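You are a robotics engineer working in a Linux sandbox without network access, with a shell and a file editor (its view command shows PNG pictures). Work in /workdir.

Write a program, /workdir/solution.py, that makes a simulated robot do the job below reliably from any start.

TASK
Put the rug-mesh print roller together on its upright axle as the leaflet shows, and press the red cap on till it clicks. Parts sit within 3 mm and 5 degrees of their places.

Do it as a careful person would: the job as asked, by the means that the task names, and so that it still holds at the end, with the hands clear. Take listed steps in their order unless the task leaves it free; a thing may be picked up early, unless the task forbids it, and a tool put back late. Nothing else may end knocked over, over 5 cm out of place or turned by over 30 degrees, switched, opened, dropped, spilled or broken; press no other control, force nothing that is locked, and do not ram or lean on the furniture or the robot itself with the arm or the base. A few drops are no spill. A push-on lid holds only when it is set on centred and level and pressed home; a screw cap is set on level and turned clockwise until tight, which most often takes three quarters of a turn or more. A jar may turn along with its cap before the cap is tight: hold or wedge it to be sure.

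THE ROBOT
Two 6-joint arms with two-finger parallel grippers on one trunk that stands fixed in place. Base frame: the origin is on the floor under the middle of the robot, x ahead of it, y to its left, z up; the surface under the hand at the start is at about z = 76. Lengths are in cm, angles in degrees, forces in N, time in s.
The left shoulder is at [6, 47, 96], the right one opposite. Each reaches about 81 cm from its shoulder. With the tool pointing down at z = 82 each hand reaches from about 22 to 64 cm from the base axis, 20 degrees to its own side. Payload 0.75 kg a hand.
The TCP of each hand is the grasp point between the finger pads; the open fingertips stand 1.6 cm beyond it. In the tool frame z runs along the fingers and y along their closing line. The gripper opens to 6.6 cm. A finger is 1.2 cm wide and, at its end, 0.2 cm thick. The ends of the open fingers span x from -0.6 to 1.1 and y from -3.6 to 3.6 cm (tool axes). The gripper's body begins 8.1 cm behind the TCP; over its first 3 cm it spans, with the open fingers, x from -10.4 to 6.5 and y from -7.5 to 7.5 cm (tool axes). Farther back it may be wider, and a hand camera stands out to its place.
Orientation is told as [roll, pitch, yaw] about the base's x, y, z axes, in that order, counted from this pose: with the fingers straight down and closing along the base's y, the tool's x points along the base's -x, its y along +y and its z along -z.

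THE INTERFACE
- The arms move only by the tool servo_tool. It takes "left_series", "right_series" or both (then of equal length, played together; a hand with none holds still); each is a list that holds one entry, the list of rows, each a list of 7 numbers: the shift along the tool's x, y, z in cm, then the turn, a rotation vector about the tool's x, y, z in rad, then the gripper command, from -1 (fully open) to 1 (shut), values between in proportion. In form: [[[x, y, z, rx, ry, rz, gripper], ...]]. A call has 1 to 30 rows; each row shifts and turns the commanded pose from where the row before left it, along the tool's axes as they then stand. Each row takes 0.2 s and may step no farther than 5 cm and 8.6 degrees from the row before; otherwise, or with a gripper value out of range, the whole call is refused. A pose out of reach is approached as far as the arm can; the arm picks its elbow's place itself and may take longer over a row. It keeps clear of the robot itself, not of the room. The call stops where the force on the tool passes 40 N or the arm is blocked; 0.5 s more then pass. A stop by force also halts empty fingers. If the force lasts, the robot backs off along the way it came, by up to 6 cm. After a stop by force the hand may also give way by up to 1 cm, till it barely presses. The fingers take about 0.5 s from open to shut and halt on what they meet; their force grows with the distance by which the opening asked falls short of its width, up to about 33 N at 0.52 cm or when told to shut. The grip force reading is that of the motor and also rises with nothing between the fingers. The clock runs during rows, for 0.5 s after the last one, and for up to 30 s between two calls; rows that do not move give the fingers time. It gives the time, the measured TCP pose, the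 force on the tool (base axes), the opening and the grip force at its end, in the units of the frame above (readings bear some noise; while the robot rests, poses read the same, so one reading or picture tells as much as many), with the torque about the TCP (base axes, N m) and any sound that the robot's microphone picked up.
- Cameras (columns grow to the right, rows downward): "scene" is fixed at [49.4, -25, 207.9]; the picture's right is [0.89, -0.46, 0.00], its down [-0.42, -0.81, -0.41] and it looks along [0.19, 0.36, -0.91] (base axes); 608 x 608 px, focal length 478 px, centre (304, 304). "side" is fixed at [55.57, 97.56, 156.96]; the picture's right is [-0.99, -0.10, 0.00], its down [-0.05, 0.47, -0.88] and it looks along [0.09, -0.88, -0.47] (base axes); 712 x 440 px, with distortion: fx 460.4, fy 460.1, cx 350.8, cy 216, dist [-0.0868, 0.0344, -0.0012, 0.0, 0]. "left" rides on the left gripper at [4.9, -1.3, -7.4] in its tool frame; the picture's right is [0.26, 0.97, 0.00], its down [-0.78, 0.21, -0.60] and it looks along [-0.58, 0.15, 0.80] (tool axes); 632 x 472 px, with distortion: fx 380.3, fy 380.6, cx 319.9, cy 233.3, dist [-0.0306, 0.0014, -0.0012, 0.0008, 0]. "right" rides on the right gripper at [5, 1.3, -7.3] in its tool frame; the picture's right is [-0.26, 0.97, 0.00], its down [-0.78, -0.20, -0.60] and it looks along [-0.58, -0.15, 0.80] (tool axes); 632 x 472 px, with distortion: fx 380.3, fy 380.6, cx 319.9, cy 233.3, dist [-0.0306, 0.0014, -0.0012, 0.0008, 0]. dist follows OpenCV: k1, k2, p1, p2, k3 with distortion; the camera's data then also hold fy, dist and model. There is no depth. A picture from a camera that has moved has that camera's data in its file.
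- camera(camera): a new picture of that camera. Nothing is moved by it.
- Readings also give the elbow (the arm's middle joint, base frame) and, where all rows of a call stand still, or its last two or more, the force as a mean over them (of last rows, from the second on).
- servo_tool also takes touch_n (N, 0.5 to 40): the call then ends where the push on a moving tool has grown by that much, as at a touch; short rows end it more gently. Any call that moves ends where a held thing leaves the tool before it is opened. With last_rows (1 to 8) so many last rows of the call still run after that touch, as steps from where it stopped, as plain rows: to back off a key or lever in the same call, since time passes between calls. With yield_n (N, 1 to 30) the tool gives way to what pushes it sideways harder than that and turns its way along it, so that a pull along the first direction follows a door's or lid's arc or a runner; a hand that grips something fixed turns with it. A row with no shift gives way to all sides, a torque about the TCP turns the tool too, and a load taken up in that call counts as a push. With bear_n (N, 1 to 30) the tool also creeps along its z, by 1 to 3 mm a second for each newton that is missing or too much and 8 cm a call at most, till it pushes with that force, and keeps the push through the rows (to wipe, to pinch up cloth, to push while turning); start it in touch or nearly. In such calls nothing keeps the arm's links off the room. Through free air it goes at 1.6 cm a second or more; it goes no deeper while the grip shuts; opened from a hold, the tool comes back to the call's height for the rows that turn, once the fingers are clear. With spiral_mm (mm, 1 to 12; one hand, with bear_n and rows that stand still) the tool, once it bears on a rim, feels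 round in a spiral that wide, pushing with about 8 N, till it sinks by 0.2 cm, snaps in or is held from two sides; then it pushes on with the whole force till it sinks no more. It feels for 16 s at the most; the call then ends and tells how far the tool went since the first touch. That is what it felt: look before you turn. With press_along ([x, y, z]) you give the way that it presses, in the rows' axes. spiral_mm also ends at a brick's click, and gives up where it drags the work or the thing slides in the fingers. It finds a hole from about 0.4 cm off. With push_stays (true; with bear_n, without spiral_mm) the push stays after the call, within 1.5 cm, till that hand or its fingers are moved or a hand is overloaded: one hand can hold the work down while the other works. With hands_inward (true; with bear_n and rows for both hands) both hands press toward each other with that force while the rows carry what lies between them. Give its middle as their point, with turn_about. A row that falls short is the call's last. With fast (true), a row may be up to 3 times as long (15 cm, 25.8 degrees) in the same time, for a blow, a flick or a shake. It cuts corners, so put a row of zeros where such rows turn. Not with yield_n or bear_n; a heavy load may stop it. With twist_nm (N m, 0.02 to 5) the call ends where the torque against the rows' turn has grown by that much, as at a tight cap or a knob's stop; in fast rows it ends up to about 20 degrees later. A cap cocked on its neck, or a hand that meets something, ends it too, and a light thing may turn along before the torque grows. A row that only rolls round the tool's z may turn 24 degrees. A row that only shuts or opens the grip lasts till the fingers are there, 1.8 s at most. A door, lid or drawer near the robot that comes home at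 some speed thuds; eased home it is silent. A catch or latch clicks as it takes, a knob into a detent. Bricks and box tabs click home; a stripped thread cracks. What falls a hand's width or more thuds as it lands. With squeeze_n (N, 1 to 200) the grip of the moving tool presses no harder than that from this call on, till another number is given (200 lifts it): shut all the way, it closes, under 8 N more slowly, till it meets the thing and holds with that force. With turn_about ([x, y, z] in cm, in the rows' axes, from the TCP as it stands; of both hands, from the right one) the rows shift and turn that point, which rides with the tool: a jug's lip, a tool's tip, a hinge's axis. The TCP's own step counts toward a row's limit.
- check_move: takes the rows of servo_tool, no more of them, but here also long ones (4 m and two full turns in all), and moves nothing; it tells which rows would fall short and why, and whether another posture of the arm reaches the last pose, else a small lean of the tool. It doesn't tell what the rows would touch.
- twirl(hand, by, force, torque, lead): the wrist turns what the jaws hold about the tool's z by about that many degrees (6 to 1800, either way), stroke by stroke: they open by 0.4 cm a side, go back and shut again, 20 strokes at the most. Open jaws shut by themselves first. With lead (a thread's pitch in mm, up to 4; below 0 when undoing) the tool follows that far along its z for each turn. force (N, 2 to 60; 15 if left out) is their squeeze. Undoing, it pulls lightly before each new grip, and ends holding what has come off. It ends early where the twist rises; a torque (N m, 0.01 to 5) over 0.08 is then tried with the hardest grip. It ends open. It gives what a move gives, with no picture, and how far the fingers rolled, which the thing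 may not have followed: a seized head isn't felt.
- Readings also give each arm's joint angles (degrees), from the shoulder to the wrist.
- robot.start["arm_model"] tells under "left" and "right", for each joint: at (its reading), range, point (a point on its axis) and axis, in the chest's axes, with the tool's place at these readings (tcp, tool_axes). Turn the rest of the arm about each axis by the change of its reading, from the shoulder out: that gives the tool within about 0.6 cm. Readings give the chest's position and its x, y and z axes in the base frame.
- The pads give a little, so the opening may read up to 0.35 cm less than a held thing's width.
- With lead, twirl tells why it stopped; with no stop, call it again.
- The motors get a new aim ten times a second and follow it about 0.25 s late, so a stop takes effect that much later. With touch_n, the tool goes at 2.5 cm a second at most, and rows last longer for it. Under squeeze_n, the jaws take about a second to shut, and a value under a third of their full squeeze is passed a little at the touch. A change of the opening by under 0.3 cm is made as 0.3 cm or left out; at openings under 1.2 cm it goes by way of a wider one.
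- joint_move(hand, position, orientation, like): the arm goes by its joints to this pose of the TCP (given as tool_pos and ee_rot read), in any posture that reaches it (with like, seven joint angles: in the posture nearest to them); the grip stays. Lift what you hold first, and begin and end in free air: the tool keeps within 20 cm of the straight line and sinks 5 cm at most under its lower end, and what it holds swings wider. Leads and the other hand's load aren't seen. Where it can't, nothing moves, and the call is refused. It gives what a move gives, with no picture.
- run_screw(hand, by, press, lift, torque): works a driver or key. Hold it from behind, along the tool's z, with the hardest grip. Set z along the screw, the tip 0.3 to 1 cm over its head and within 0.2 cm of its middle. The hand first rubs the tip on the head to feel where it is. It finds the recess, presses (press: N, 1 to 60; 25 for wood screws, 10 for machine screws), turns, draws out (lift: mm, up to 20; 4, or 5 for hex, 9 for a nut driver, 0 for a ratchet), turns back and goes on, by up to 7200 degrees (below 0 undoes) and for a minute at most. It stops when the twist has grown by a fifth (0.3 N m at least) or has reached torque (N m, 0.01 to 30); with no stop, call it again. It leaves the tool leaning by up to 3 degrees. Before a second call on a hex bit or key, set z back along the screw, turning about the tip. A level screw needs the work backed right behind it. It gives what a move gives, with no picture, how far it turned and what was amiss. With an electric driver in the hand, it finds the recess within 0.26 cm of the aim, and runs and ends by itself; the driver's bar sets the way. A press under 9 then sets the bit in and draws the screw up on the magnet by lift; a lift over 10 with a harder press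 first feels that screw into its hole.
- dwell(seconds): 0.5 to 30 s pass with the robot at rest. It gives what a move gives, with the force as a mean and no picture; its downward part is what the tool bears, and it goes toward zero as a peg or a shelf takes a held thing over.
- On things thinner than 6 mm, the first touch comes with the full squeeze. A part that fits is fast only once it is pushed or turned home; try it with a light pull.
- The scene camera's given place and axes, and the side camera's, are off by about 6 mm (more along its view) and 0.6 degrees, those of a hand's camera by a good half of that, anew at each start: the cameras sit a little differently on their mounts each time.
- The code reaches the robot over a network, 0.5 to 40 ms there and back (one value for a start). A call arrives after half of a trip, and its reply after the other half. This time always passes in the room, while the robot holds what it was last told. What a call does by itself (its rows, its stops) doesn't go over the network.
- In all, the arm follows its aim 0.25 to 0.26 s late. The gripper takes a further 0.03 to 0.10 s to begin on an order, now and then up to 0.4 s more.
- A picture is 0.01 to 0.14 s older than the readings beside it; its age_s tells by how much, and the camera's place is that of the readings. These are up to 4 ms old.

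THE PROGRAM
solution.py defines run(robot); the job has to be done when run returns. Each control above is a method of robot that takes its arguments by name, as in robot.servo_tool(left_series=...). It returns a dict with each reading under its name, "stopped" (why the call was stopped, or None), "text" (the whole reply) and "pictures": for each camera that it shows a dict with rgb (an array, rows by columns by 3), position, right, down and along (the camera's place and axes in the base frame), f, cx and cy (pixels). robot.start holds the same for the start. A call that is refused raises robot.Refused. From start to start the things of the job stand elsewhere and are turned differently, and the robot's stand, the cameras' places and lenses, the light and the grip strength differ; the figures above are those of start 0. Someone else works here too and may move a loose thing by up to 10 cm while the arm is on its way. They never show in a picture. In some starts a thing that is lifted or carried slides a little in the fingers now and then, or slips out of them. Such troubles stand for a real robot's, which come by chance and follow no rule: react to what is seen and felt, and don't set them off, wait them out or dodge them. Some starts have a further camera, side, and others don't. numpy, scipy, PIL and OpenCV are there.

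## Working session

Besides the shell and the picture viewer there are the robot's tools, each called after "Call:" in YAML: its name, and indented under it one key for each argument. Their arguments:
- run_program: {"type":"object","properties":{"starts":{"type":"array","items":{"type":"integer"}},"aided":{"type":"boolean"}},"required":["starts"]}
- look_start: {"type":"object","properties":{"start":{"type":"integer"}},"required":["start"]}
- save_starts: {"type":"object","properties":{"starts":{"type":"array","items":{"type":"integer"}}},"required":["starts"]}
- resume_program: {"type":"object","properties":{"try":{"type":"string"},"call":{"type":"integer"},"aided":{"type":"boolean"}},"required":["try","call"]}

Start 0 reads:
time_s: 0.0
left_tool_pos: [26.02, 12.82, 108.65]
left_ee_rot: [1.1, 0.6, -0.2]
left_contact_force: [0.1, -0.5, -0.3]
left_torque: [0.04, 0.01, -0.01]
left_finger_gap: 6.6
left_grip_force: 0.0
left_joint angles: [59.6, 8.4, 0.0, 74.3, 0.0, 98.5, 59.4]
left_elbow: [11.23, 38.09, 124.78]
right_tool_pos: [27.55, -8.6, 104.75]
right_ee_rot: [-1.0, 0.7, 0.2]
right_contact_force: [0.7, 1.2, 0.8]
right_torque: [-0.03, 0.0, 0.03]
right_finger_gap: 6.6
right_grip_force: 0.1
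right_joint angles: [60.7, 17.1, 0.0, 69.4, 0.1, 94.7, 60.4]
right_elbow: [13.11, -34.3, 122.91]
chest position: [0.02, -0.02, 95.99]
chest axes: [[1.0, 0.0, 0.0], [0.0, 1.0, 0.0], [0.0, 0.0, 1.0]]
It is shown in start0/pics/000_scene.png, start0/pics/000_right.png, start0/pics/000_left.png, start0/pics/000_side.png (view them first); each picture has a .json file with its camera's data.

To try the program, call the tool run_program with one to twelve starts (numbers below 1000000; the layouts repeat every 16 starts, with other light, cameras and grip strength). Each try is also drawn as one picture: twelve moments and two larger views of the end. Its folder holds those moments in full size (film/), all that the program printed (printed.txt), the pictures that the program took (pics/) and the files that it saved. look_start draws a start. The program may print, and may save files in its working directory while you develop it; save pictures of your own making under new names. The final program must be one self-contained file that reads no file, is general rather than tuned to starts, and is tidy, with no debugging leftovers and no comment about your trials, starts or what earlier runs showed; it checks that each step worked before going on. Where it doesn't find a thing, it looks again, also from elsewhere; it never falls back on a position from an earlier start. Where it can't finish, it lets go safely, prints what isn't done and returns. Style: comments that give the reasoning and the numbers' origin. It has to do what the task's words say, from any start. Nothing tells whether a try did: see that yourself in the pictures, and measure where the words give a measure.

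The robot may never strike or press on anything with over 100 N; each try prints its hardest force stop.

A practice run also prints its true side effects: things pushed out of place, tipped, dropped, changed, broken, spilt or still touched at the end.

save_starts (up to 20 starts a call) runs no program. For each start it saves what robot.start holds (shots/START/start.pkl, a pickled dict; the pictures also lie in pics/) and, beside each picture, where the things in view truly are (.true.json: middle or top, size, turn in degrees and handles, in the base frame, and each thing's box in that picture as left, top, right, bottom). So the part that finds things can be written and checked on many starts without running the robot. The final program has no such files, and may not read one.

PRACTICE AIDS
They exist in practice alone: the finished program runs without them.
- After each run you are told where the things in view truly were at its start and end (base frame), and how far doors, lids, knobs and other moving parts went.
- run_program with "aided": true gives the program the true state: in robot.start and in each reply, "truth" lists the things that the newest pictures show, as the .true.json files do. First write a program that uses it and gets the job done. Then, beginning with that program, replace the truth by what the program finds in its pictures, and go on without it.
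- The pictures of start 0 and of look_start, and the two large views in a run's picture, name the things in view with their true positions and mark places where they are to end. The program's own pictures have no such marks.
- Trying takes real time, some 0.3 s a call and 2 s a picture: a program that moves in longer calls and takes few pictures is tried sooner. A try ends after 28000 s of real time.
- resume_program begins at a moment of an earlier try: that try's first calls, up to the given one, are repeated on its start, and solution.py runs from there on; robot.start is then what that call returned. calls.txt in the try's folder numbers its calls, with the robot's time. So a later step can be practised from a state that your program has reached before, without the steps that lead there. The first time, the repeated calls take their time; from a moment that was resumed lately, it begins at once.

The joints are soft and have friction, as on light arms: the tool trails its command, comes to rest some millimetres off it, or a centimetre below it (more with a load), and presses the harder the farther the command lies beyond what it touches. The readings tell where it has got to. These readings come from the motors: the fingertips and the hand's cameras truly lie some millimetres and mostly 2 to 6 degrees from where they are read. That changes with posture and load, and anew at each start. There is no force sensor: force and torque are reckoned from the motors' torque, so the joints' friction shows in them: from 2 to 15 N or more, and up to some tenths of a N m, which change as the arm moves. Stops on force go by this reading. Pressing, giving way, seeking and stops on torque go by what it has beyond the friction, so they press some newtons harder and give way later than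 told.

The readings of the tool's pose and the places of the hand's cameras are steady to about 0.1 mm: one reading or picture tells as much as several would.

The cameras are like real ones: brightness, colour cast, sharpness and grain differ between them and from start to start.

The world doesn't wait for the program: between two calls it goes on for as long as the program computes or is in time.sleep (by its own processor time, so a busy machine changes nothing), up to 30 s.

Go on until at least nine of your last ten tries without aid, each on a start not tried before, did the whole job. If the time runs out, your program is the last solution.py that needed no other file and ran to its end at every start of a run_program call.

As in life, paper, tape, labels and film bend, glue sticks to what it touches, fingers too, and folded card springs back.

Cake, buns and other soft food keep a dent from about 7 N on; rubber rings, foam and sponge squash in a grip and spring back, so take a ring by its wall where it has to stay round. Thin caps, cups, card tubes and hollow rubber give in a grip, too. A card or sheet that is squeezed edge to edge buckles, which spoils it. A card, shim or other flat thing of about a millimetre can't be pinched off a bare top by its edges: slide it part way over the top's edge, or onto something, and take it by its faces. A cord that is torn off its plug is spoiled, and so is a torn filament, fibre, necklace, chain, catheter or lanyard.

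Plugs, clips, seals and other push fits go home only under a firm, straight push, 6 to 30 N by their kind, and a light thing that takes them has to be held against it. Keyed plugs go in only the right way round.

```bash
cd /workdir; ls -laR . | head -100; nproc; free -g; python3 -V; python3 -c "import cv2, scipy, numpy; print(cv2.__version__, scipy.__version__, numpy.__version__)"; pip list 2>/dev/null
```

```text
.:
total 16
drwxr-xr-x  4 agent agent 4096 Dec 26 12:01 .
drwxr-xr-x 22 root  root  4096 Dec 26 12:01 ..
drwxr-xr-x  2 agent agent 4096 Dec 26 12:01 pics
drwxr-xr-x  3 agent agent 4096 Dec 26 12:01 start0

./pics:
total 8
drwxr-xr-x 2 agent agent 4096 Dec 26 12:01 .
drwxr-xr-x 4 agent agent 4096 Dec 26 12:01 ..

./start0:
total 12
drwxr-xr-x 3 agent agent 4096 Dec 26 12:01 .
drwxr-xr-x 4 agent agent 4096 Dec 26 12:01 ..
drwxr-xr-x 2 agent agent 4096 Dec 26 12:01 pics

./start0/pics:
total 1692
drwxr-xr-x 2 agent agent   4096 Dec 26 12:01 .
drwxr-xr-x 3 agent agent   4096 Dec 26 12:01 ..
-rw-r--r-- 1 agent agent    273 Jan  1  1970 000_left.json
-rw-r--r-- 1 agent agent 407515 Jan  1  1970 000_left.png
-rw-r--r-- 1 agent agent    276 Jan  1  1970 000_right.json
-rw-r--r-- 1 agent agent 384850 Jan  1  1970 000_right.png
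-rw-r--r-- 1 agent agent    193 Jan  1  1970 000_scene.json
-rw-r--r-- 1 agent agent 503241 Jan  1  1970 000_scene.png
-rw-r--r-- 1 agent agent    273 Jan  1  1970 000_side.json
-rw-r--r-- 1 agent agent 408687 Jan  1  1970 000_side.png
2
               total        used        free      shared  buff/cache   available
Mem:               3           0           3           0           0           3
Swap:              0           0           0
Python 3.13.15
4.12.0 1.16.1 2.3.5
```

View /workdir/start0/pics/000_scene.png

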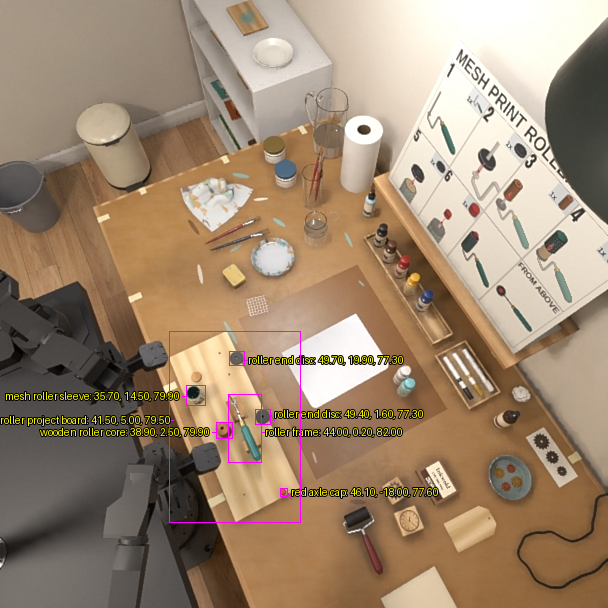

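View /workdir/start0/pics/000_right.png

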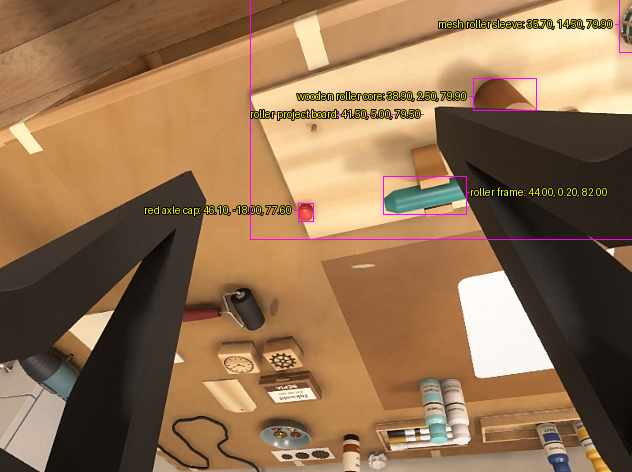

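View /workdir/start0/pics/000_left.png

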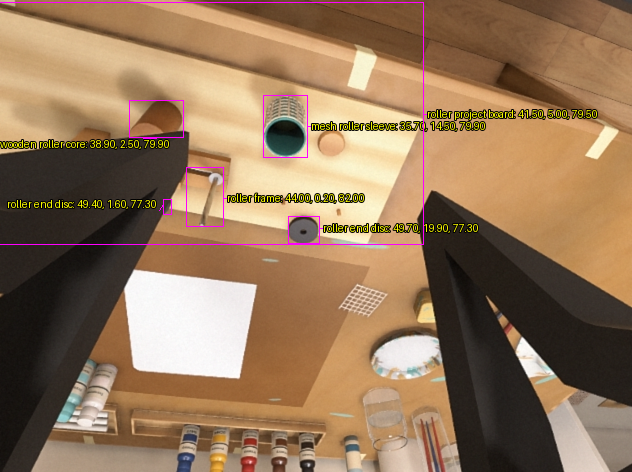

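View /workdir/start0/pics/000_side.png

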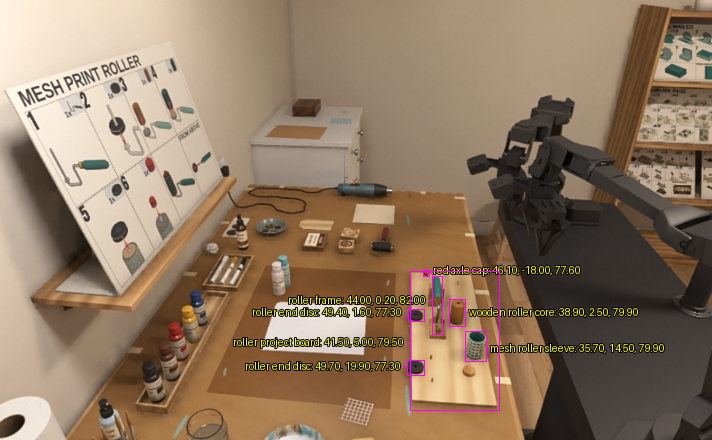

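Call:
save_starts:
  starts: [0,1,2,3,4,5,6,7,8,9,10,11,12,13,14,15]

```text
shots/0: start.pkl, pics/000_scene.true.json, pics/000_right.true.json, pics/000_left.true.json, pics/000_side.true.json
shots/1: start.pkl, pics/000_scene.true.json, pics/000_right.true.json, pics/000_left.true.json, pics/000_side.true.json
shots/2: start.pkl, pics/000_scene.true.json, pics/000_right.true.json, pics/000_left.true.json, pics/000_side.true.json
shots/3: start.pkl, pics/000_scene.true.json, pics/000_right.true.json, pics/000_left.true.json, pics/000_side.true.json
shots/4: start.pkl, pics/000_scene.true.json, pics/000_right.true.json, pics/000_left.true.json, pics/000_side.true.json
shots/5: start.pkl, pics/000_scene.true.json, pics/000_right.true.json, pics/000_left.true.json, pics/000_side.true.json
shots/6: start.pkl, pics/000_scene.true.json, pics/000_right.true.json, pics/000_left.true.json, pics/000_side.true.json
shots/7: start.pkl, pics/000_scene.true.json, pics/000_right.true.json, pics/000_left.true.json, pics/000_side.true.json
shots/8: start.pkl, pics/000_scene.true.json, pics/000_right.true.json, pics/000_left.true.json, pics/000_side.true.json
shots/9: start.pkl, pics/000_scene.true.json, pics/000_right.true.json, pics/000_left.true.json, pics/000_side.true.json
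shots/10: start.pkl, pics/000_scene.true.json, pics/000_right.true.json, pics/000_left.true.json, pics/000_side.true.json
shots/11: start.pkl, pics/000_scene.true.json, pics/000_right.true.json, pics/000_left.true.json, pics/000_side.true.json
shots/12: start.pkl, pics/000_scene.true.json, pics/000_right.true.json, pics/000_left.true.json, pics/000_side.true.json
shots/13: start.pkl, pics/000_scene.true.json, pics/000_right.true.json, pics/000_left.true.json, pics/000_side.true.json
shots/14: start.pkl, pics/000_scene.true.json, pics/000_right.true.json, pics/000_left.true.json, pics/000_side.true.json
shots/15: start.pkl, pics/000_scene.true.json, pics/000_right.true.json, pics/000_left.true.json, pics/000_side.true.json
```

```bash
cd /workdir; cat start0/pics/*.json; ls -R shots | head -40
```

```text
{"position": [21.17, 11.43, 116.08], "right": [-0.2535, 0.9671, 0.02], "down": [0.7827, 0.1929, 0.5919], "along": [0.5685, 0.1656, -0.8058], "f": 380.3, "cx": 319.9, "cy": 233.3, "fy": 380.6, "dist": [-0.0306, 0.0014, -0.0012, 0.0008, 0], "model": "radial", "age_s": 0.049}{"position": [22.57, -7.11, 112.07], "right": [0.2517, 0.9675, -0.0212], "down": [0.7836, -0.191, 0.5912], "along": [0.5679, -0.1654, -0.8063], "f": 380.3, "cx": 319.9, "cy": 233.3, "fy": 380.6, "dist": [-0.0306, 0.0014, -0.0012, 0.0008, 0], "model": "radial", "age_s": 0.032}{"position": [49.4, -25.0, 207.9], "right": [0.8863, -0.4631, 0.0], "down": [-0.4233, -0.8101, -0.4057], "along": [0.1879, 0.3595, -0.914], "f": 477.8, "cx": 304.0, "cy": 304.0, "age_s": 0.023}{"position": [55.57, 97.56, 156.96], "right": [-0.9945, -0.1046, 0.0], "down": [-0.0496, 0.4715, -0.8805], "along": [0.0921, -0.8756, -0.4741], "f": 460.4, "cx": 350.8, "cy": 216.0, "fy": 460.1, "dist": [-0.0868, 0.0344, -0.0012, 0.0, 0], "model":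 "radial", "age_s": 0.021}shots:
0
1
10
11
12
13
14
15
2
3
4
5
6
7
8
9

shots/0:
pics
start.pkl

shots/0/pics:
000_left.json
000_left.png
000_left.true.json
000_right.json
000_right.png
000_right.true.json
000_scene.json
000_scene.png
000_scene.true.json
000_side.json
000_side.png
000_side.true.json

shots/1:
pics
start.pkl
```

```bash
cd /workdir; cat shots/0/pics/000_scene.true.json; echo; python3 -c "
import pickle
d=pickle.load(open('shots/0/start.pkl','rb'))
for k,v in d.items():
    if k=='pictures':
        for c,p in v.items(): print(c,{a:(b.shape if hasattr(b,'shape') and b.size>10 else b) for a,b in p.items()})
    else: print(k,repr(v))
"
for i in $(seq 0 15); do echo $i $(ls shots/$i/pics | grep png); done
```

```text
{"time_s": 0.0, "things": [{"name": "roller end disc", "centre": [49.7, 19.9, 77.3], "size": [3.9, 3.8, 0.8], "yaw": -86.0, "tilt": 0, "foot_top_z": [76.9, 77.7], "box": [229, 351, 244, 365]}, {"name": "wooden roller core", "centre": [38.9, 2.5, 79.9], "size": [3.4, 3.3, 6.0], "yaw": 146.0, "tilt": 0, "foot_top_z": [76.9, 82.9], "box": [216, 422, 232, 438]}, {"name": "mesh roller sleeve", "centre": [35.7, 14.5, 79.9], "size": [4.1, 4.0, 6.0], "yaw": 132.0, "tilt": 0, "foot_top_z": [76.9, 82.8], "box": [186, 385, 205, 405]}, {"name": "roller end disc", "centre": [49.4, 1.6, 77.3], "size": [3.9, 3.8, 0.8], "yaw": -95.0, "tilt": 0, "foot_top_z": [76.9, 77.7], "box": [255, 409, 270, 424]}, {"name": "red axle cap", "centre": [46.1, -18.0, 77.6], "size": [1.7, 1.7, 1.5], "yaw": 160.0, "tilt": 0, "foot_top_z": [76.9, 78.4], "box": [280, 488, 287, 496]}, {"name": "roller frame", "centre": [44.0, 0.2, 82.0], "size": [18.2, 2.2, 10.5], "yaw": -90.0, "tilt": 0, "foot_top_z": [76.8, 87.3], "box": [228, 394, 261, 462]}, {"name": "roller project board", "centre":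 [41.5, 5.0, 79.5], "size": [48.0, 18.0, 7.1], "yaw": -90.0, "tilt": 0, "foot_top_z": [76.0, 83.1], "box": [169, 331, 300, 522]}]}
stopped None
text 'time_s: 0.0\nleft_tool_pos: [26.02, 12.82, 108.65]\nleft_ee_rot: [1.1, 0.6, -0.2]\nleft_contact_force: [0.1, -0.5, -0.3]\nleft_torque: [0.04, 0.01, -0.01]\nleft_finger_gap: 6.6\nleft_grip_force: 0.0\nleft_joint angles: [59.6, 8.4, 0.0, 74.3, 0.0, 98.5, 59.4]\nleft_elbow: [11.23, 38.09, 124.78]\nright_tool_pos: [27.55, -8.6, 104.75]\nright_ee_rot: [-1.0, 0.7, 0.2]\nright_contact_force: [0.7, 1.2, 0.8]\nright_torque: [-0.03, 0.0, 0.03]\nright_finger_gap: 6.6\nright_grip_force: 0.1\nright_joint angles: [60.7, 17.1, 0.0, 69.4, 0.1, 94.7, 60.4]\nright_elbow: [13.11, -34.3, 122.91]\nchest position: [0.02, -0.02, 95.99]\nchest axes: [[1.0, 0.0, 0.0], [0.0, 1.0, 0.0], [0.0, 0.0, 1.0]]'
time_s 0.0
left_tool_pos [26.02, 12.82, 108.65]
left_ee_rot [1.1, 0.6, -0.2]
left_contact_force [0.1, -0.5, -0.3]
left_torque [0.04, 0.01, -0.01]
left_finger_gap 6.6
left_grip_force 0.0
left_joint angles [59.6, 8.4, 0.0, 74.3, 0.0, 98.5, 59.4]
left_elbow [11.23, 38.09, 124.78]
right_tool_pos [27.55, -8.6, 104.75]
right_ee_rot [-1.0, 0.7, 0.2]
right_contact_force [0.7, 1.2, 0.8]
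right_torque [-0.03, 0.0, 0.03]
right_finger_gap 6.6
right_grip_force 0.1
right_joint angles [60.7, 17.1, 0.0, 69.4, 0.1, 94.7, 60.4]
right_elbow [13.11, -34.3, 122.91]
chest position [0.02, -0.02, 95.99]
chest axes [[1.0, 0.0, 0.0], [0.0, 1.0, 0.0], [0.0, 0.0, 1.0]]
scene {'position': array([ 49.4, -25. , 207.9]), 'right': array([ 0.8863, -0.4631,  0.    ]), 'down': array([-0.4233, -0.8101, -0.4057]), 'along': array([ 0.1879,  0.3595, -0.914 ]), 'f': 477.8, 'cx': 304.0, 'cy': 304.0, 'age_s': 0.023, 'rgb': (608, 608, 3)}
right {'position': array([ 22.57,  -7.11, 112.07]), 'right': array([ 0.2517,  0.9675, -0.0212]), 'down': array([ 0.7836, -0.191 ,  0.5912]), 'along': array([ 0.5679, -0.1654, -0.8063]), 'f': 380.3, 'cx': 319.9, 'cy': 233.3, 'fy': 380.6, 'dist': array([-0.0306,  0.0014, -0.0012,  0.0008,  0.    ]), 'model': 'radial', 'age_s': 0.032, 'rgb': (472, 632, 3)}
left {'position': array([ 21.17,  11.43, 116.08]), 'right': array([-0.2535,  0.9671,  0.02  ]), 'down': array([0.7827, 0.1929, 0.5919]), 'along': array([ 0.5685,  0.1656, -0.8058]), 'f': 380.3, 'cx': 319.9, 'cy': 233.3, 'fy': 380.6, 'dist': array([-0.0306,  0.0014, -0.0012,  0.0008,  0.    ]), 'model': 'radial', 'age_s': 0.049, 'rgb': (472, 632, 3)}
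side {'position': array([ 55.57,  97.56, 156.96]), 'right': array([-0.9945, -0.1046,  0.    ]), 'down': array([-0.0496,  0.4715, -0.8805]), 'along': array([ 0.0921, -0.8756, -0.4741]), 'f': 460.4, 'cx': 350.8, 'cy': 216.0, 'fy': 460.1, 'dist': array([-0.0868,  0.0344, -0.0012,  0.    ,  0.    ]), 'model': 'radial', 'age_s': 0.021, 'rgb': (440, 712, 3)}
arm_model {'left': {'at': [59.63, 8.39, 0.0, 74.33, 0.03, 98.52, 59.42], 'range': [[-175.0, 175.0], [-104.0, 70.0], [0.0, 0.0], [2.0, 178.0], [-175.0, 175.0], [-105.0, 126.0], [-175.0, 175.0]], 'point': [[6.0, 47.0, -4.81], [6.0, 47.0, 0.0], [6.0, 47.0, 0.0], [11.19, 38.14, 28.81], [21.22, 21.02, 31.34], [26.24, 12.46, 32.61], [26.12, 12.66, 22.14]], 'axis': [[0.0, 0.0, -1.0], [0.8628, 0.5055, 0.0], [0.0, 0.0, 0.0], [0.8628, 0.5055, 0.0], [-0.5015, 0.8559, -0.1266], [0.8628, 0.5055, -0.0005], [0.0114, -0.0185, 0.9998]], 'slides': [False, False, False, False, False, False, False], 'tcp': [26.02, 12.83, 12.64], 'tool_axes': [[-0.9999, 0.0029, 0.0107], [0.0031, 0.9998, 0.0185], [-0.0106, 0.0185, -0.9998]]}, 'right': {'at': [60.67, 17.13, 0.0, 69.42, 0.12, 94.71, 60.42], 'range': [[-175.0, 175.0], [-104.0, 70.0], [0.0, 0.0], [2.0, 178.0], [-175.0, 175.0], [-105.0, 126.0], [-175.0, 175.0]], 'point': [[6.0, -47.0, -4.8], [6.0, -47.0, 0.0], [6.0, -47.0, 0.0], [13.12, -34.34, 26.92], [22.89, -16.93, 28.12], [27.78, -8.23, 28.72], [27.65, -8.42, 18.25]], 'axis': [[0.0, 0.0, 1.0], [-0.8718, 0.4898, 0.0], [0.0, 0.0, 0.0], [-0.8718, 0.4898, 0.0], [0.4889, 0.8702, 0.0602], [-0.8719, 0.4897, 0.0021], [-0.0126, -0.0181, -0.9998]], 'slides': [False, False, False, False, False, False, False], 'tcp': [27.54, -8.59, 8.75], 'tool_axes': [[-0.9999, -0.0036, 0.0118], [-0.0039, 0.9998, -0.018], [-0.0118, -0.0181, -0.9998]]}}
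0 000_left.png 000_right.png 000_scene.png 000_side.png
1 000_left.png 000_right.png 000_scene.png 000_side.png
2 000_left.png 000_right.png 000_scene.png 000_side.png
3 000_left.png 000_right.png 000_scene.png 000_side.png
4 000_left.png 000_right.png 000_scene.png 000_side.png
5 000_left.png 000_right.png 000_scene.png 000_side.png
6 000_left.png 000_right.png 000_scene.png 000_side.png
7 000_left.png 000_right.png 000_scene.png 000_side.png
8 000_left.png 000_right.png 000_scene.png 000_side.png
9 000_left.png 000_right.png 000_scene.png 000_side.png
10 000_left.png 000_right.png 000_scene.png 000_side.png
11 000_left.png 000_right.png 000_scene.png 000_side.png
12 000_left.png 000_right.png 000_scene.png 000_side.png
13 000_left.png 000_right.png 000_scene.png 000_side.png
14 000_left.png 000_right.png 000_scene.png 000_side.png
15 000_left.png 000_right.png 000_scene.png 000_side.png
```

```bash
cd /workdir; mkdir -p tmp; cat > tmp/ov.py <<'E'
import json,cv2,numpy as np,pickle
for i in range(16):
    t=json.load(open(f'shots/{i}/pics/000_scene.true.json'))['things']
    print(i)
    for o in t: print('   ',o['name'],o['centre'],o['size'],o['yaw'],o['tilt'],o['foot_top_z'],[k for k in o if k not in ('name','centre','size','yaw','tilt','foot_top_z','box')])
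    d=pickle.load(open(f'shots/{i}/start.pkl','rb'))
    print('   ',d['left_tool_pos'],d['right_tool_pos'],d['chest position'],d['pictures']['scene']['position'],d['pictures']['scene']['f'],d['pictures']['scene']['rgb'].shape, d['pictures']['side']['position'],d['pictures']['left']['f'],d['pictures']['left']['rgb'].shape)
for k in range(2):
    ims=[cv2.resize(cv2.imread(f'shots/{i}/pics/000_scene.png'),(500,500)) for i in range(k*8,k*8+8)]
    cv2.imwrite(f'tmp/sc{k}.png',np.vstack([np.hstack(ims[:4]),np.hstack(ims[4:])]))
E
python3 tmp/ov.py
```

```text
0
    roller end disc [49.7, 19.9, 77.3] [3.9, 3.8, 0.8] -86.0 0 [76.9, 77.7] []
    wooden roller core [38.9, 2.5, 79.9] [3.4, 3.3, 6.0] 146.0 0 [76.9, 82.9] []
    mesh roller sleeve [35.7, 14.5, 79.9] [4.1, 4.0, 6.0] 132.0 0 [76.9, 82.8] []
    roller end disc [49.4, 1.6, 77.3] [3.9, 3.8, 0.8] -95.0 0 [76.9, 77.7] []
    red axle cap [46.1, -18.0, 77.6] [1.7, 1.7, 1.5] 160.0 0 [76.9, 78.4] []
    roller frame [44.0, 0.2, 82.0] [18.2, 2.2, 10.5] -90.0 0 [76.8, 87.3] []
    roller project board [41.5, 5.0, 79.5] [48.0, 18.0, 7.1] -90.0 0 [76.0, 83.1] []
    [26.02, 12.82, 108.65] [27.55, -8.6, 104.75] [0.02, -0.02, 95.99] [ 49.4 -25.  207.9] 477.8 (608, 608, 3) [ 55.57  97.56 156.96] 380.3 (472, 632, 3)
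1
    roller end disc [45.4, 12.7, 77.3] [3.9, 3.8, 0.8] 100.0 0 [76.9, 77.7] []
    wooden roller core [32.7, -3.4, 79.9] [3.4, 3.3, 6.0] -169.0 0 [76.9, 82.9] []
    mesh roller sleeve [30.2, 16.2, 79.4] [4.1, 4.0, 6.0] -106.0 14 [75.9, 82.9] []
    roller end disc [39.6, -18.6, 77.3] [3.9, 3.8, 0.8] 90.0 0 [76.9, 77.7] []
    red axle cap [47.2, -12.9, 77.6] [1.7, 1.7, 1.5] 2.0 0 [76.9, 78.4] []
    roller frame [44.0, 0.2, 82.0] [18.2, 2.2, 10.5] -90.0 0 [76.8, 87.3] []
    roller project board [41.5, 5.0, 79.5] [48.0, 18.0, 7.1] -90.0 0 [76.0, 83.1] []Traceback (most recent call last):
  File "/workdir/tmp/ov.py", line 5, in <module>
    for o in t: print('   ',o['name'],o['centre'],o['size'],o['yaw'],o['tilt'],o['foot_top_z'],[k for k in o if k not in ('name','centre','size','yaw','tilt','foot_top_z','box')])
                                                  ~^^^^^^^^
KeyError: 'size'
```

View /workdir/tmp/sc0.png

```text
The path /workdir/tmp/sc0.png does not exist. Please provide a valid path.
```

View /workdir/tmp/sc1.png

```text
The path /workdir/tmp/sc1.png does not exist. Please provide a valid path.
```

```bash
cd /workdir; cat > tmp/ov.py <<'E'
import json,cv2,numpy as np,pickle
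for i in range(16):
    t=json.load(open(f'shots/{i}/pics/000_scene.true.json'))['things']
    print(i)
    for o in t:
        if 'size' not in o: print('   ',o); continue
        print('   ',o['name'],o['centre'],o['size'],o['yaw'],o['tilt'],o['foot_top_z'])
    d=pickle.load(open(f'shots/{i}/start.pkl','rb'))
    print('   ',d['left_tool_pos'],d['right_tool_pos'],d['chest position'],d['pictures']['scene']['position'],d['pictures']['scene']['f'],d['pictures']['scene']['rgb'].shape, d['pictures']['side']['position'],d['pictures']['left']['f'],d['pictures']['left']['rgb'].shape)
for k in range(2):
    ims=[cv2.resize(cv2.imread(f'shots/{i}/pics/000_scene.png'),(500,500)) for i in range(k*8,k*8+8)]
    cv2.imwrite(f'tmp/sc{k}.png',np.vstack([np.hstack(ims[:4]),np.hstack(ims[4:])]))
E
python3 tmp/ov.py
```

```text
0
    roller end disc [49.7, 19.9, 77.3] [3.9, 3.8, 0.8] -86.0 0 [76.9, 77.7]
    wooden roller core [38.9, 2.5, 79.9] [3.4, 3.3, 6.0] 146.0 0 [76.9, 82.9]
    mesh roller sleeve [35.7, 14.5, 79.9] [4.1, 4.0, 6.0] 132.0 0 [76.9, 82.8]
    roller end disc [49.4, 1.6, 77.3] [3.9, 3.8, 0.8] -95.0 0 [76.9, 77.7]
    red axle cap [46.1, -18.0, 77.6] [1.7, 1.7, 1.5] 160.0 0 [76.9, 78.4]
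    roller frame [44.0, 0.2, 82.0] [18.2, 2.2, 10.5] -90.0 0 [76.8, 87.3]
    roller project board [41.5, 5.0, 79.5] [48.0, 18.0, 7.1] -90.0 0 [76.0, 83.1]
    [26.02, 12.82, 108.65] [27.55, -8.6, 104.75] [0.02, -0.02, 95.99] [ 49.4 -25.  207.9] 477.8 (608, 608, 3) [ 55.57  97.56 156.96] 380.3 (472, 632, 3)
1
    roller end disc [45.4, 12.7, 77.3] [3.9, 3.8, 0.8] 100.0 0 [76.9, 77.7]
    wooden roller core [32.7, -3.4, 79.9] [3.4, 3.3, 6.0] -169.0 0 [76.9, 82.9]
    mesh roller sleeve [30.2, 16.2, 79.4] [4.1, 4.0, 6.0] -106.0 14 [75.9, 82.9]
    roller end disc [39.6, -18.6, 77.3] [3.9, 3.8, 0.8] 90.0 0 [76.9, 77.7]
    red axle cap [47.2, -12.9, 77.6] [1.7, 1.7, 1.5] 2.0 0 [76.9, 78.4]
    roller frame [44.0, 0.2, 82.0] [18.2, 2.2, 10.5] -90.0 0 [76.8, 87.3]
    roller project board [41.5, 5.0, 79.5] [48.0, 18.0, 7.1] -90.0 0 [76.0, 83.1]
    {'name': 'brayer roller', 'centre': [60.0, -31.5, 77.5], 'moves': 'turns', 'axis': [-1.0, 0.07, 0.0], 'pivot': [60.0, -31.5, 77.5], 'now': 0.3, 'shut_open': [0.0, 360.0], 'box': [323, 493, 349, 509]}
    brayer [59.5, -38.1, 77.1] [13.7, 7.6, 2.2] 86.0 0 [76.0, 78.2]
    gear stamp [71.5, -30.5, 77.3] [5.0, 5.0, 2.7] -86.0 0 [76.0, 78.7]
    {'name': 'rug grip mesh', 'centre': [61.9, 32.6, 76.1], 'corners': [[65.7, 34.7, 76.1], [59.6, 35.9, 76.1], [58.5, 30.5, 76.1], [64.6, 29.2, 76.1]], 'top_z': 76.1, 'own_corners': [[59.6, 35.9, 76.1], [58.5, 30.5, 76.1], [64.6, 29.2, 76.1], [65.7, 34.7, 76.1]], 'lies_open': 1.0, 'box': [290, 252, 312, 271]}
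    clock stamp [71.0, -38.0, 77.3] [5.6, 5.6, 2.7] -97.0 0 [76.0, 78.7]
    [32.36, 14.38, 102.48] [38.55, -22.1, 102.58] [0.0, -0.0, 96.01] [ 54.29 -17.18 213.25] 513.7 (608, 608, 3) [ 64.53  72.99 188.93] 380.3 (472, 632, 3)
2
    roller end disc [48.9, -5.8, 77.3] [3.9, 3.8, 0.8] -84.0 0 [76.9, 77.7]
    wooden roller core [35.2, -13.0, 79.9] [3.4, 3.3, 6.0] 128.0 0 [76.9, 82.9]
    mesh roller sleeve [48.4, 21.3, 79.4] [4.1, 4.0, 6.0] 22.0 14 [75.8, 82.9]
    roller end disc [34.8, -5.8, 77.3] [3.9, 3.8, 0.8] 87.0 0 [76.9, 77.7]
    red axle cap [32.6, 13.2, 77.6] [1.7, 1.7, 1.5] 64.0 0 [76.9, 78.4]
    roller frame [44.0, -9.8, 82.0] [18.2, 2.2, 10.5] -90.0 0 [76.8, 87.3]
    roller project board [41.5, -5.0, 79.5] [48.0, 18.0, 7.1] -90.0 0 [76.0, 83.1]
    {'name': 'rug grip mesh', 'centre': [61.9, 22.6, 76.1], 'corners': [[65.7, 24.7, 76.1], [59.6, 25.9, 76.1], [58.5, 20.4, 76.1], [64.6, 19.2, 76.1]], 'top_z': 76.1, 'own_corners': [[59.6, 25.9, 76.1], [58.5, 20.4, 76.1], [64.6, 19.2, 76.1], [65.7, 24.7, 76.1]], 'lies_open': 1.0, 'box': [228, 334, 249, 355]}
    {'name': 'sponge', 'centre': [59.5, 34.0, 77.4], 'corners': [[62.1, 31.4, 77.7], [60.9, 37.4, 78.6], [56.9, 36.5, 77.7], [58.1, 30.6, 77.7]], 'top_z': 78.8, 'box': [187, 342, 213, 363]}
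    [32.7, 13.53, 102.44] [31.07, -16.87, 106.3] [0.01, -0.01, 96.0] [ 20.07   4.78 205.15] 446.2 (608, 608, 3) [ 45.81  87.17 168.43] 380.3 (472, 632, 3)
3
    roller end disc [35.5, 15.2, 77.3] [3.9, 3.8, 0.8] -90.0 0 [76.9, 77.7]
    wooden roller core [39.9, 4.2, 79.9] [3.4, 3.3, 6.0] -61.0 0 [76.9, 82.9]
    mesh roller sleeve [36.8, -11.7, 79.9] [4.1, 4.0, 6.0] -142.0 0 [76.9, 82.8]
    roller end disc [37.4, -3.8, 77.3] [3.9, 3.8, 0.8] 65.0 0 [76.9, 77.7]
    red axle cap [34.1, -19.7, 77.6] [1.7, 1.7, 1.5] 174.0 0 [76.9, 78.4]
    roller project board [41.5, -5.0, 79.5] [48.0, 18.0, 7.1] -90.0 0 [76.0, 83.1]
    roller frame [44.0, -9.8, 82.0] [18.2, 2.2, 10.5] -90.0 0 [76.8, 87.3]
    {'name': 'rug grip mesh', 'centre': [61.9, 22.6, 76.1], 'corners': [[65.7, 24.7, 76.1], [59.6, 25.9, 76.1], [58.5, 20.4, 76.1], [64.6, 19.2, 76.1]], 'top_z': 76.1, 'own_corners': [[59.6, 25.9, 76.1], [58.5, 20.4, 76.1], [64.6, 19.2, 76.1], [65.7, 24.7, 76.1]], 'lies_open': 1.0, 'box': [223, 310, 250, 335]}
    {'name': 'sponge', 'centre': [59.5, 34.0, 77.4], 'corners': [[62.1, 31.4, 77.7], [60.9, 37.4, 78.6], [56.9, 36.5, 77.7], [58.1, 30.6, 77.7]], 'top_z': 78.8, 'box': [191, 289, 217, 313]}
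    [33.13, 12.41, 102.49] [28.82, -20.55, 113.89] [-0.0, 0.01, 96.0] [ 36.88 -28.9  205.39] 471.9 (608, 608, 3) [ 49.91 -82.05 171.98] 380.3 (472, 632, 3)
4
    roller end disc [50.4, 6.9, 77.3] [3.9, 3.8, 0.8] -134.0 0 [76.9, 77.7]
    wooden roller core [52.2, -8.6, 79.0] [3.4, 3.3, 6.0] -139.0 0 [76.0, 82.0]
    mesh roller sleeve [52.3, 20.0, 79.0] [4.1, 4.0, 6.0] -56.0 0 [76.0, 81.9]
    roller end disc [30.8, 4.0, 76.9] [3.9, 3.8, 0.8] 95.0 15 [76.0, 77.8]
    red axle cap [33.6, -4.1, 77.6] [1.7, 1.7, 1.5] 90.0 0 [76.9, 78.4]
    roller frame [44.0, -9.8, 82.0] [18.2, 2.2, 10.5] -90.0 0 [76.8, 87.3]
    roller project board [41.5, -5.0, 79.5] [48.0, 18.0, 7.1] -90.0 0 [76.0, 83.1]
    {'name': 'rug grip mesh', 'centre': [61.9, 22.6, 76.1], 'corners': [[65.7, 24.7, 76.1], [59.6, 25.9, 76.1], [58.5, 20.5, 76.1], [64.6, 19.2, 76.1]], 'top_z': 76.1, 'own_corners': [[59.6, 25.9, 76.1], [58.5, 20.5, 76.1], [64.6, 19.2, 76.1], [65.7, 24.7, 76.1]], 'lies_open': 1.0, 'box': [297, 424, 321, 448]}
    [31.36, 16.46, 106.76] [33.31, -11.59, 102.45] [-0.0, -0.0, 95.99] [ 64.48  30.13 208.95] 447.4 (608, 608, 3) [ 46.42 -78.37 175.72] 380.3 (472, 632, 3)
5
    roller end disc [52.5, 18.0, 76.4] [3.9, 3.8, 0.8] 83.0 0 [76.0, 76.8]
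    wooden roller core [45.5, 13.8, 79.9] [3.4, 3.3, 6.0] -151.0 0 [76.9, 82.9]
    mesh roller sleeve [35.9, 13.2, 79.9] [4.1, 4.0, 6.0] 108.0 0 [76.9, 82.8]
    roller end disc [50.8, 3.3, 77.2] [3.9, 3.8, 0.8] -139.0 25 [75.7, 78.7]
    red axle cap [34.2, -10.9, 77.6] [1.7, 1.7, 1.5] -43.0 0 [76.9, 78.4]
    roller frame [44.0, 0.2, 82.0] [18.2, 2.2, 10.5] -90.0 0 [76.8, 87.3]
    roller project board [41.5, 5.0, 79.5] [48.0, 18.0, 7.1] -90.0 0 [76.0, 83.1]
    {'name': 'rug grip mesh', 'centre': [61.9, 32.6, 76.1], 'corners': [[65.7, 34.7, 76.1], [59.6, 35.9, 76.1], [58.5, 30.4, 76.1], [64.6, 29.2, 76.1]], 'top_z': 76.1, 'own_corners': [[59.6, 35.9, 76.1], [58.5, 30.4, 76.1], [64.6, 29.2, 76.1], [65.7, 34.7, 76.1]], 'lies_open': 1.0, 'box': [207, 288, 234, 315]}
    {'name': 'sponge', 'centre': [59.5, 44.0, 77.4], 'corners': [[62.1, 41.4, 77.7], [60.9, 47.4, 78.6], [56.9, 46.5, 77.7], [58.1, 40.6, 77.7]], 'top_z': 78.8, 'box': [171, 270, 198, 294]}
    [35.44, 22.15, 102.59] [27.04, -10.15, 106.62] [-0.0, -0.0, 95.99] [ 56.58  -4.45 209.92] 473.9 (608, 608, 3) [ 59.07 -74.59 169.4 ] 380.3 (472, 632, 3)
6
    roller end disc [47.5, 6.0, 76.4] [3.9, 3.8, 0.8] 69.0 0 [76.0, 76.8]
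    wooden roller core [35.3, 11.7, 79.9] [3.4, 3.3, 6.0] 92.0 0 [76.9, 82.9]
    mesh roller sleeve [44.7, -7.7, 79.9] [4.1, 4.0, 6.0] 28.0 0 [76.9, 82.8]
    roller end disc [30.8, 5.9, 77.3] [3.9, 3.8, 0.8] -15.0 0 [76.9, 77.7]
    red axle cap [29.3, -18.4, 77.6] [1.7, 1.7, 1.5] -29.0 0 [76.9, 78.4]
    roller frame [39.0, -4.8, 82.0] [18.2, 2.2, 10.5] -90.0 0 [76.8, 87.3]
    roller project board [36.5, 0.0, 79.5] [48.0, 18.0, 7.1] -90.0 0 [76.0, 83.1]
    {'name': 'brayer roller', 'centre': [55.0, -36.5, 77.5], 'moves': 'turns', 'axis': [-1.0, 0.07, 0.0], 'pivot': [55.0, -36.5, 77.5], 'now': 0.3, 'shut_open': [0.0, 360.0], 'box': [441, 340, 453, 358]}
    {'name': 'rug grip mesh', 'centre': [56.9, 27.6, 76.1], 'corners': [[60.7, 29.7, 76.1], [54.6, 30.9, 76.1], [53.5, 25.4, 76.1], [59.6, 24.2, 76.1]], 'top_z': 76.1, 'own_corners': [[54.6, 30.9, 76.1], [53.5, 25.4, 76.1], [59.6, 24.2, 76.1], [60.7, 29.7, 76.1]], 'lies_open': 1.0, 'box': [220, 340, 243, 361]}
    brayer [54.5, -43.1, 77.1] [13.7, 7.6, 2.2] 86.0 0 [76.0, 78.2]
    gear stamp [66.5, -35.5, 77.3] [5.0, 5.0, 2.7] -86.0 0 [76.0, 78.7]
    {'name': 'sponge', 'centre': [54.5, 39.0, 77.4], 'corners': [[57.1, 36.4, 77.7], [55.9, 42.4, 78.6], [51.9, 41.5, 77.7], [53.1, 35.6, 77.7]], 'top_z': 78.8, 'box': [179, 348, 205, 369]}
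    {'name': 'journal page', 'centre': [69.9, 1.8, 76.1], 'corners': [[82.3, -6.3, 76.1], [82.0, 11.9, 76.1], [57.0, 10.9, 76.1], [58.1, -7.3, 76.1]], 'top_z': 76.1, 'own_corners': [[57.0, 10.9, 76.1], [58.1, -7.3, 76.1], [82.3, -6.3, 76.1], [82.0, 11.9, 76.1]], 'lies_open': 1.0, 'box': [284, 274, 349, 349]}
    [33.91, 10.0, 102.42] [37.09, -19.17, 102.54] [0.02, -0.0, 96.01] [ 12.54   6.3  203.4 ] 449.9 (608, 608, 3) [ 54.67  83.04 173.01] 380.3 (472, 632, 3)
7
    roller end disc [31.9, 3.1, 77.1] [3.9, 3.8, 0.8] -54.0 22 [75.7, 78.5]
    wooden roller core [33.9, -6.3, 79.9] [3.4, 3.3, 6.0] 104.0 0 [76.9, 82.9]
    mesh roller sleeve [55.6, -10.1, 78.0] [4.1, 4.0, 6.0] 91.0 90 [75.2, 80.9]
    roller end disc [35.9, 9.2, 77.3] [3.9, 3.8, 0.8] 94.0 0 [76.9, 77.7]
    red axle cap [42.4, -17.1, 77.6] [1.7, 1.7, 1.5] -83.0 0 [76.9, 78.4]
    roller frame [44.0, -4.8, 82.0] [18.2, 2.2, 10.5] -90.0 0 [76.8, 87.3]
    roller project board [41.5, 0.0, 79.5] [48.0, 18.0, 7.1] -90.0 0 [76.0, 83.1]
    {'name': 'brayer roller', 'centre': [60.0, -36.5, 77.5], 'moves': 'turns', 'axis': [-1.0, 0.07, 0.0], 'pivot': [60.0, -36.5, 77.5], 'now': 0.3, 'shut_open': [0.0, 360.0], 'box': [406, 407, 424, 431]}
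    brayer [59.5, -43.1, 77.1] [13.7, 7.6, 2.2] 86.0 0 [76.0, 78.2]
    {'name': 'rug grip mesh', 'centre': [61.9, 27.6, 76.1], 'corners': [[65.7, 29.7, 76.1], [59.6, 30.9, 76.1], [58.5, 25.4, 76.1], [64.6, 24.2, 76.1]], 'top_z': 76.1, 'own_corners': [[59.6, 30.9, 76.1], [58.5, 25.4, 76.1], [64.6, 24.2, 76.1], [65.7, 29.7, 76.1]], 'lies_open': 1.0, 'box': [211, 310, 237, 332]}
    gear stamp [71.5, -35.5, 77.3] [5.0, 5.0, 2.7] -86.0 0 [76.0, 78.7]
    [33.59, 11.04, 102.45] [39.32, -26.66, 105.2] [-0.01, 0.0, 95.99] [ 19.67 -22.05 206.14] 456.4 (608, 608, 3) [ 58.67  76.38 180.86] 380.3 (472, 632, 3)
8
    roller end disc [49.3, 8.0, 77.3] [3.9, 3.8, 0.8] -112.0 0 [76.9, 77.7]
    wooden roller core [39.4, 2.5, 79.9] [3.4, 3.3, 6.0] 12.0 0 [76.9, 82.9]
    mesh roller sleeve [46.9, 17.2, 79.9] [4.1, 4.0, 6.0] -127.0 0 [76.9, 82.8]
    roller end disc [32.0, -1.6, 77.1] [3.9, 3.8, 0.8] -140.0 23 [75.7, 78.5]
    red axle cap [39.0, -12.3, 77.6] [1.7, 1.7, 1.5] -38.0 0 [76.9, 78.4]
    roller frame [44.0, -9.8, 82.0] [18.2, 2.2, 10.5] -90.0 0 [76.8, 87.3]
    roller project board [41.5, -5.0, 79.5] [48.0, 18.0, 7.1] -90.0 0 [76.0, 83.1]
    [27.59, 8.87, 109.68] [33.29, -11.61, 102.46] [0.0, -0.01, 96.02] [ 40.21  38.73 204.06] 477.2 (608, 608, 3) [ 80.82 -59.18 190.39] 380.3 (472, 632, 3)
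9
    roller end disc [50.1, 19.6, 77.3] [3.9, 3.8, 0.8] 21.0 0 [76.9, 77.7]
    wooden roller core [35.6, 9.0, 79.9] [3.4, 3.3, 6.0] 82.0 0 [76.9, 82.9]
    mesh roller sleeve [40.3, 17.9, 79.9] [4.1, 4.0, 6.0] -179.0 0 [76.9, 82.8]
    roller end disc [49.1, -6.3, 77.3] [3.9, 3.8, 0.8] -68.0 0 [76.9, 77.7]
    red axle cap [42.3, -20.9, 76.7] [1.7, 1.7, 1.5] 126.0 0 [76.0, 77.5]
    roller frame [44.0, 0.2, 82.0] [18.2, 2.2, 10.5] -90.0 0 [76.8, 87.3]
    roller project board [41.5, 5.0, 79.5] [48.0, 18.0, 7.1] -90.0 0 [76.0, 83.1]
    [26.4, 11.98, 108.83] [27.12, -9.93, 106.91] [0.0, -0.0, 96.0] [ 47.    12.39 212.18] 427.4 (608, 608, 3) [ 44.48  88.91 168.23] 380.3 (472, 632, 3)
10
    roller end disc [34.0, -20.1, 77.3] [3.9, 3.8, 0.8] 155.0 0 [76.9, 77.7]
    wooden roller core [44.8, 4.0, 79.9] [3.4, 3.3, 6.0] -21.0 0 [76.9, 82.9]
    mesh roller sleeve [29.6, -14.0, 79.9] [4.1, 4.0, 6.0] -85.0 0 [76.9, 82.8]
    roller end disc [26.2, -4.1, 76.9] [3.9, 3.8, 0.8] 67.0 16 [75.8, 78.0]
    red axle cap [35.4, 2.2, 77.6] [1.7, 1.7, 1.5] 43.0 0 [76.9, 78.4]
    roller frame [39.0, -4.8, 82.0] [18.2, 2.2, 10.5] -90.0 0 [76.8, 87.3]
    roller project board [36.5, 0.0, 79.5] [48.0, 18.0, 7.1] -90.0 0 [76.0, 83.1]
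    {'name': 'brayer roller', 'centre': [55.0, -36.5, 77.5], 'moves': 'turns', 'axis': [-1.0, 0.07, 0.0], 'pivot': [55.0, -36.5, 77.5], 'now': 0.3, 'shut_open': [0.0, 360.0], 'box': [369, 388, 387, 409]}
    brayer [54.5, -43.1, 77.1] [13.7, 7.6, 2.2] 86.0 0 [76.0, 78.2]
    [28.32, 5.87, 105.32] [33.54, -24.92, 109.68] [-0.0, 0.01, 95.99] [ 54.29 -11.24 213.92] 421.1 (608, 608, 3) [ 27.42  84.52 167.98] 380.3 (472, 632, 3)
11
    roller end disc [31.4, 19.4, 77.0] [3.9, 3.8, 0.8] -103.0 17 [75.9, 78.0]
    wooden roller core [39.8, 4.0, 79.9] [3.4, 3.3, 6.0] 175.0 0 [76.9, 82.9]
    mesh roller sleeve [33.3, -9.7, 79.9] [4.1, 4.0, 6.0] -72.0 0 [76.9, 82.8]
    roller end disc [38.2, 13.3, 77.3] [3.9, 3.8, 0.8] 151.0 0 [76.9, 77.7]
    red axle cap [31.0, -15.8, 76.7] [1.7, 1.7, 1.5] -180.0 0 [76.0, 77.5]
    roller frame [44.0, 0.2, 82.0] [18.2, 2.2, 10.5] -90.0 0 [76.8, 87.3]
    roller project board [41.5, 5.0, 79.5] [48.0, 18.0, 7.1] -90.0 0 [76.0, 83.1]
    {'name': 'brayer roller', 'centre': [60.0, -31.5, 77.5], 'moves': 'turns', 'axis': [-1.0, 0.07, 0.0], 'pivot': [60.0, -31.5, 77.5], 'now': 0.3, 'shut_open': [0.0, 360.0], 'box': [375, 239, 395, 257]}
    [31.04, 16.92, 109.96] [32.55, -13.62, 102.46] [0.01, -0.01, 96.0] [ 54.94  26.55 211.64] 443.8 (608, 608, 3) [ 35.07 128.63 174.84] 380.3 (472, 632, 3)
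12
    roller end disc [35.6, 17.0, 76.9] [3.9, 3.8, 0.8] -24.0 14 [75.9, 77.8]
    wooden roller core [54.3, 14.5, 79.9] [3.4, 3.3, 6.0] -94.0 0 [76.9, 82.9]
    mesh roller sleeve [38.7, 7.5, 79.9] [4.1, 4.0, 6.0] 74.0 0 [76.9, 82.8]
    roller end disc [38.5, -15.4, 76.9] [3.9, 3.8, 0.8] -60.0 16 [75.8, 78.0]
    red axle cap [35.9, 1.0, 76.7] [1.7, 1.7, 1.5] 77.0 0 [76.0, 77.5]
    roller frame [49.0, 5.2, 82.0] [18.2, 2.2, 10.5] -90.0 0 [76.8, 87.3]
    roller project board [46.5, 10.0, 79.5] [48.0, 18.0, 7.1] -90.0 0 [76.0, 83.1]
    [35.45, 22.27, 104.68] [27.4, -9.23, 107.58] [0.01, -0.01, 95.99] [ 40.34 -15.07 210.7 ] 420.1 (608, 608, 3) [ 29.44 -75.17 168.76] 380.3 (472, 632, 3)
13
    roller end disc [38.4, -20.3, 77.3] [3.9, 3.8, 0.8] 86.0 0 [76.9, 77.7]
    wooden roller core [51.7, 9.2, 77.7] [3.4, 3.3, 6.0] 85.0 90 [75.7, 79.7]
    mesh roller sleeve [43.6, -7.4, 79.9] [4.1, 4.0, 6.0] 179.0 0 [76.9, 82.8]
    roller end disc [29.8, 0.2, 77.3] [3.9, 3.8, 0.8] 177.0 0 [76.9, 77.7]
    red axle cap [43.9, 3.9, 77.6] [1.7, 1.7, 1.5] -68.0 0 [76.9, 78.4]
    roller frame [39.0, -4.8, 82.0] [18.2, 2.2, 10.5] -90.0 0 [76.8, 87.3]
    roller project board [36.5, 0.0, 79.5] [48.0, 18.0, 7.1] -90.0 0 [76.0, 83.1]
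    {'name': 'brayer roller', 'centre': [55.0, -36.5, 77.5], 'moves': 'turns', 'axis': [-1.0, 0.07, 0.0], 'pivot': [55.0, -36.5, 77.5], 'now': 0.3, 'shut_open': [0.0, 360.0], 'box': [432, 280, 452, 304]}
    [27.57, 8.97, 108.59] [31.62, -15.77, 104.63] [0.01, 0.01, 95.98] [ 47.06  13.5  211.49] 483.9 (608, 608, 3) [ 38.4  104.   201.07] 380.3 (472, 632, 3)
14
    roller end disc [30.8, 15.2, 76.9] [3.9, 3.8, 0.8] -36.0 15 [75.8, 77.9]
    wooden roller core [39.8, -13.3, 79.9] [3.4, 3.3, 6.0] -177.0 0 [76.9, 82.9]
    mesh roller sleeve [48.7, 17.7, 79.9] [4.1, 4.0, 6.0] 121.0 0 [76.9, 82.8]
    roller end disc [38.2, -2.2, 77.3] [3.9, 3.8, 0.8] 161.0 0 [76.9, 77.7]
    red axle cap [31.1, -9.6, 76.8] [1.7, 1.7, 1.5] 94.0 86 [75.7, 78.0]
    roller frame [44.0, -9.8, 82.0] [18.2, 2.2, 10.5] -90.0 0 [76.8, 87.3]
    roller project board [41.5, -5.0, 79.5] [48.0, 18.0, 7.1] -90.0 0 [76.0, 83.1]
    {'name': 'rug grip mesh', 'centre': [61.9, 22.6, 76.1], 'corners': [[65.7, 24.7, 76.1], [59.6, 25.9, 76.1], [58.5, 20.5, 76.1], [64.6, 19.2, 76.1]], 'top_z': 76.1, 'own_corners': [[59.6, 25.9, 76.1], [58.5, 20.5, 76.1], [64.6, 19.2, 76.1], [65.7, 24.7, 76.1]], 'lies_open': 1.0, 'box': [277, 422, 306, 452]}
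    {'name': 'sponge', 'centre': [59.5, 34.0, 77.4], 'corners': [[62.1, 31.5, 77.7], [60.9, 37.4, 78.6], [56.9, 36.5, 77.7], [58.1, 30.6, 77.7]], 'top_z': 78.8, 'box': [270, 468, 292, 497]}
    [32.34, 14.36, 102.48] [32.22, -14.55, 102.52] [0.01, 0.0, 96.0] [ 54.2   31.31 208.29] 472.7 (608, 608, 3) [ 21.39 -82.04 163.28] 380.3 (472, 632, 3)
15
    roller end disc [46.6, -9.8, 77.0] [3.9, 3.8, 0.8] -131.0 18 [75.8, 78.2]
    wooden roller core [51.8, 13.2, 77.7] [3.4, 3.3, 6.0] -84.0 90 [75.7, 79.7]
    mesh roller sleeve [28.8, 8.7, 79.9] [4.1, 4.0, 6.0] 35.0 0 [76.9, 82.8]
    roller end disc [33.8, 0.8, 77.3] [3.9, 3.8, 0.8] 44.0 0 [76.9, 77.7]
    red axle cap [34.9, 6.0, 77.6] [1.7, 1.7, 1.5] -136.0 0 [76.9, 78.4]
    roller frame [39.0, -4.8, 82.0] [18.2, 2.2, 10.5] -90.0 0 [76.8, 87.3]
    roller project board [36.5, 0.0, 79.5] [48.0, 18.0, 7.1] -90.0 0 [76.0, 83.1]
    {'name': 'rug grip mesh', 'centre': [56.9, 27.6, 76.1], 'corners': [[60.7, 29.7, 76.1], [54.6, 30.9, 76.1], [53.5, 25.5, 76.1], [59.6, 24.2, 76.1]], 'top_z': 76.1, 'own_corners': [[54.6, 30.9, 76.1], [53.5, 25.5, 76.1], [59.6, 24.2, 76.1], [60.7, 29.7, 76.1]], 'lies_open': 1.0, 'box': [206, 301, 232, 327]}
    {'name': 'sponge', 'centre': [54.5, 39.0, 77.4], 'corners': [[57.1, 36.5, 77.7], [55.9, 42.4, 78.6], [51.9, 41.5, 77.7], [53.1, 35.6, 77.7]], 'top_z': 78.8, 'box': [168, 289, 195, 311]}
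    [32.51, 13.91, 102.48] [26.92, -10.49, 106.44] [0.01, 0.01, 96.0] [ 46.34  -9.55 210.26] 456.3 (608, 608, 3) [ 38.15 -80.03 216.57] 380.3 (472, 632, 3)
```

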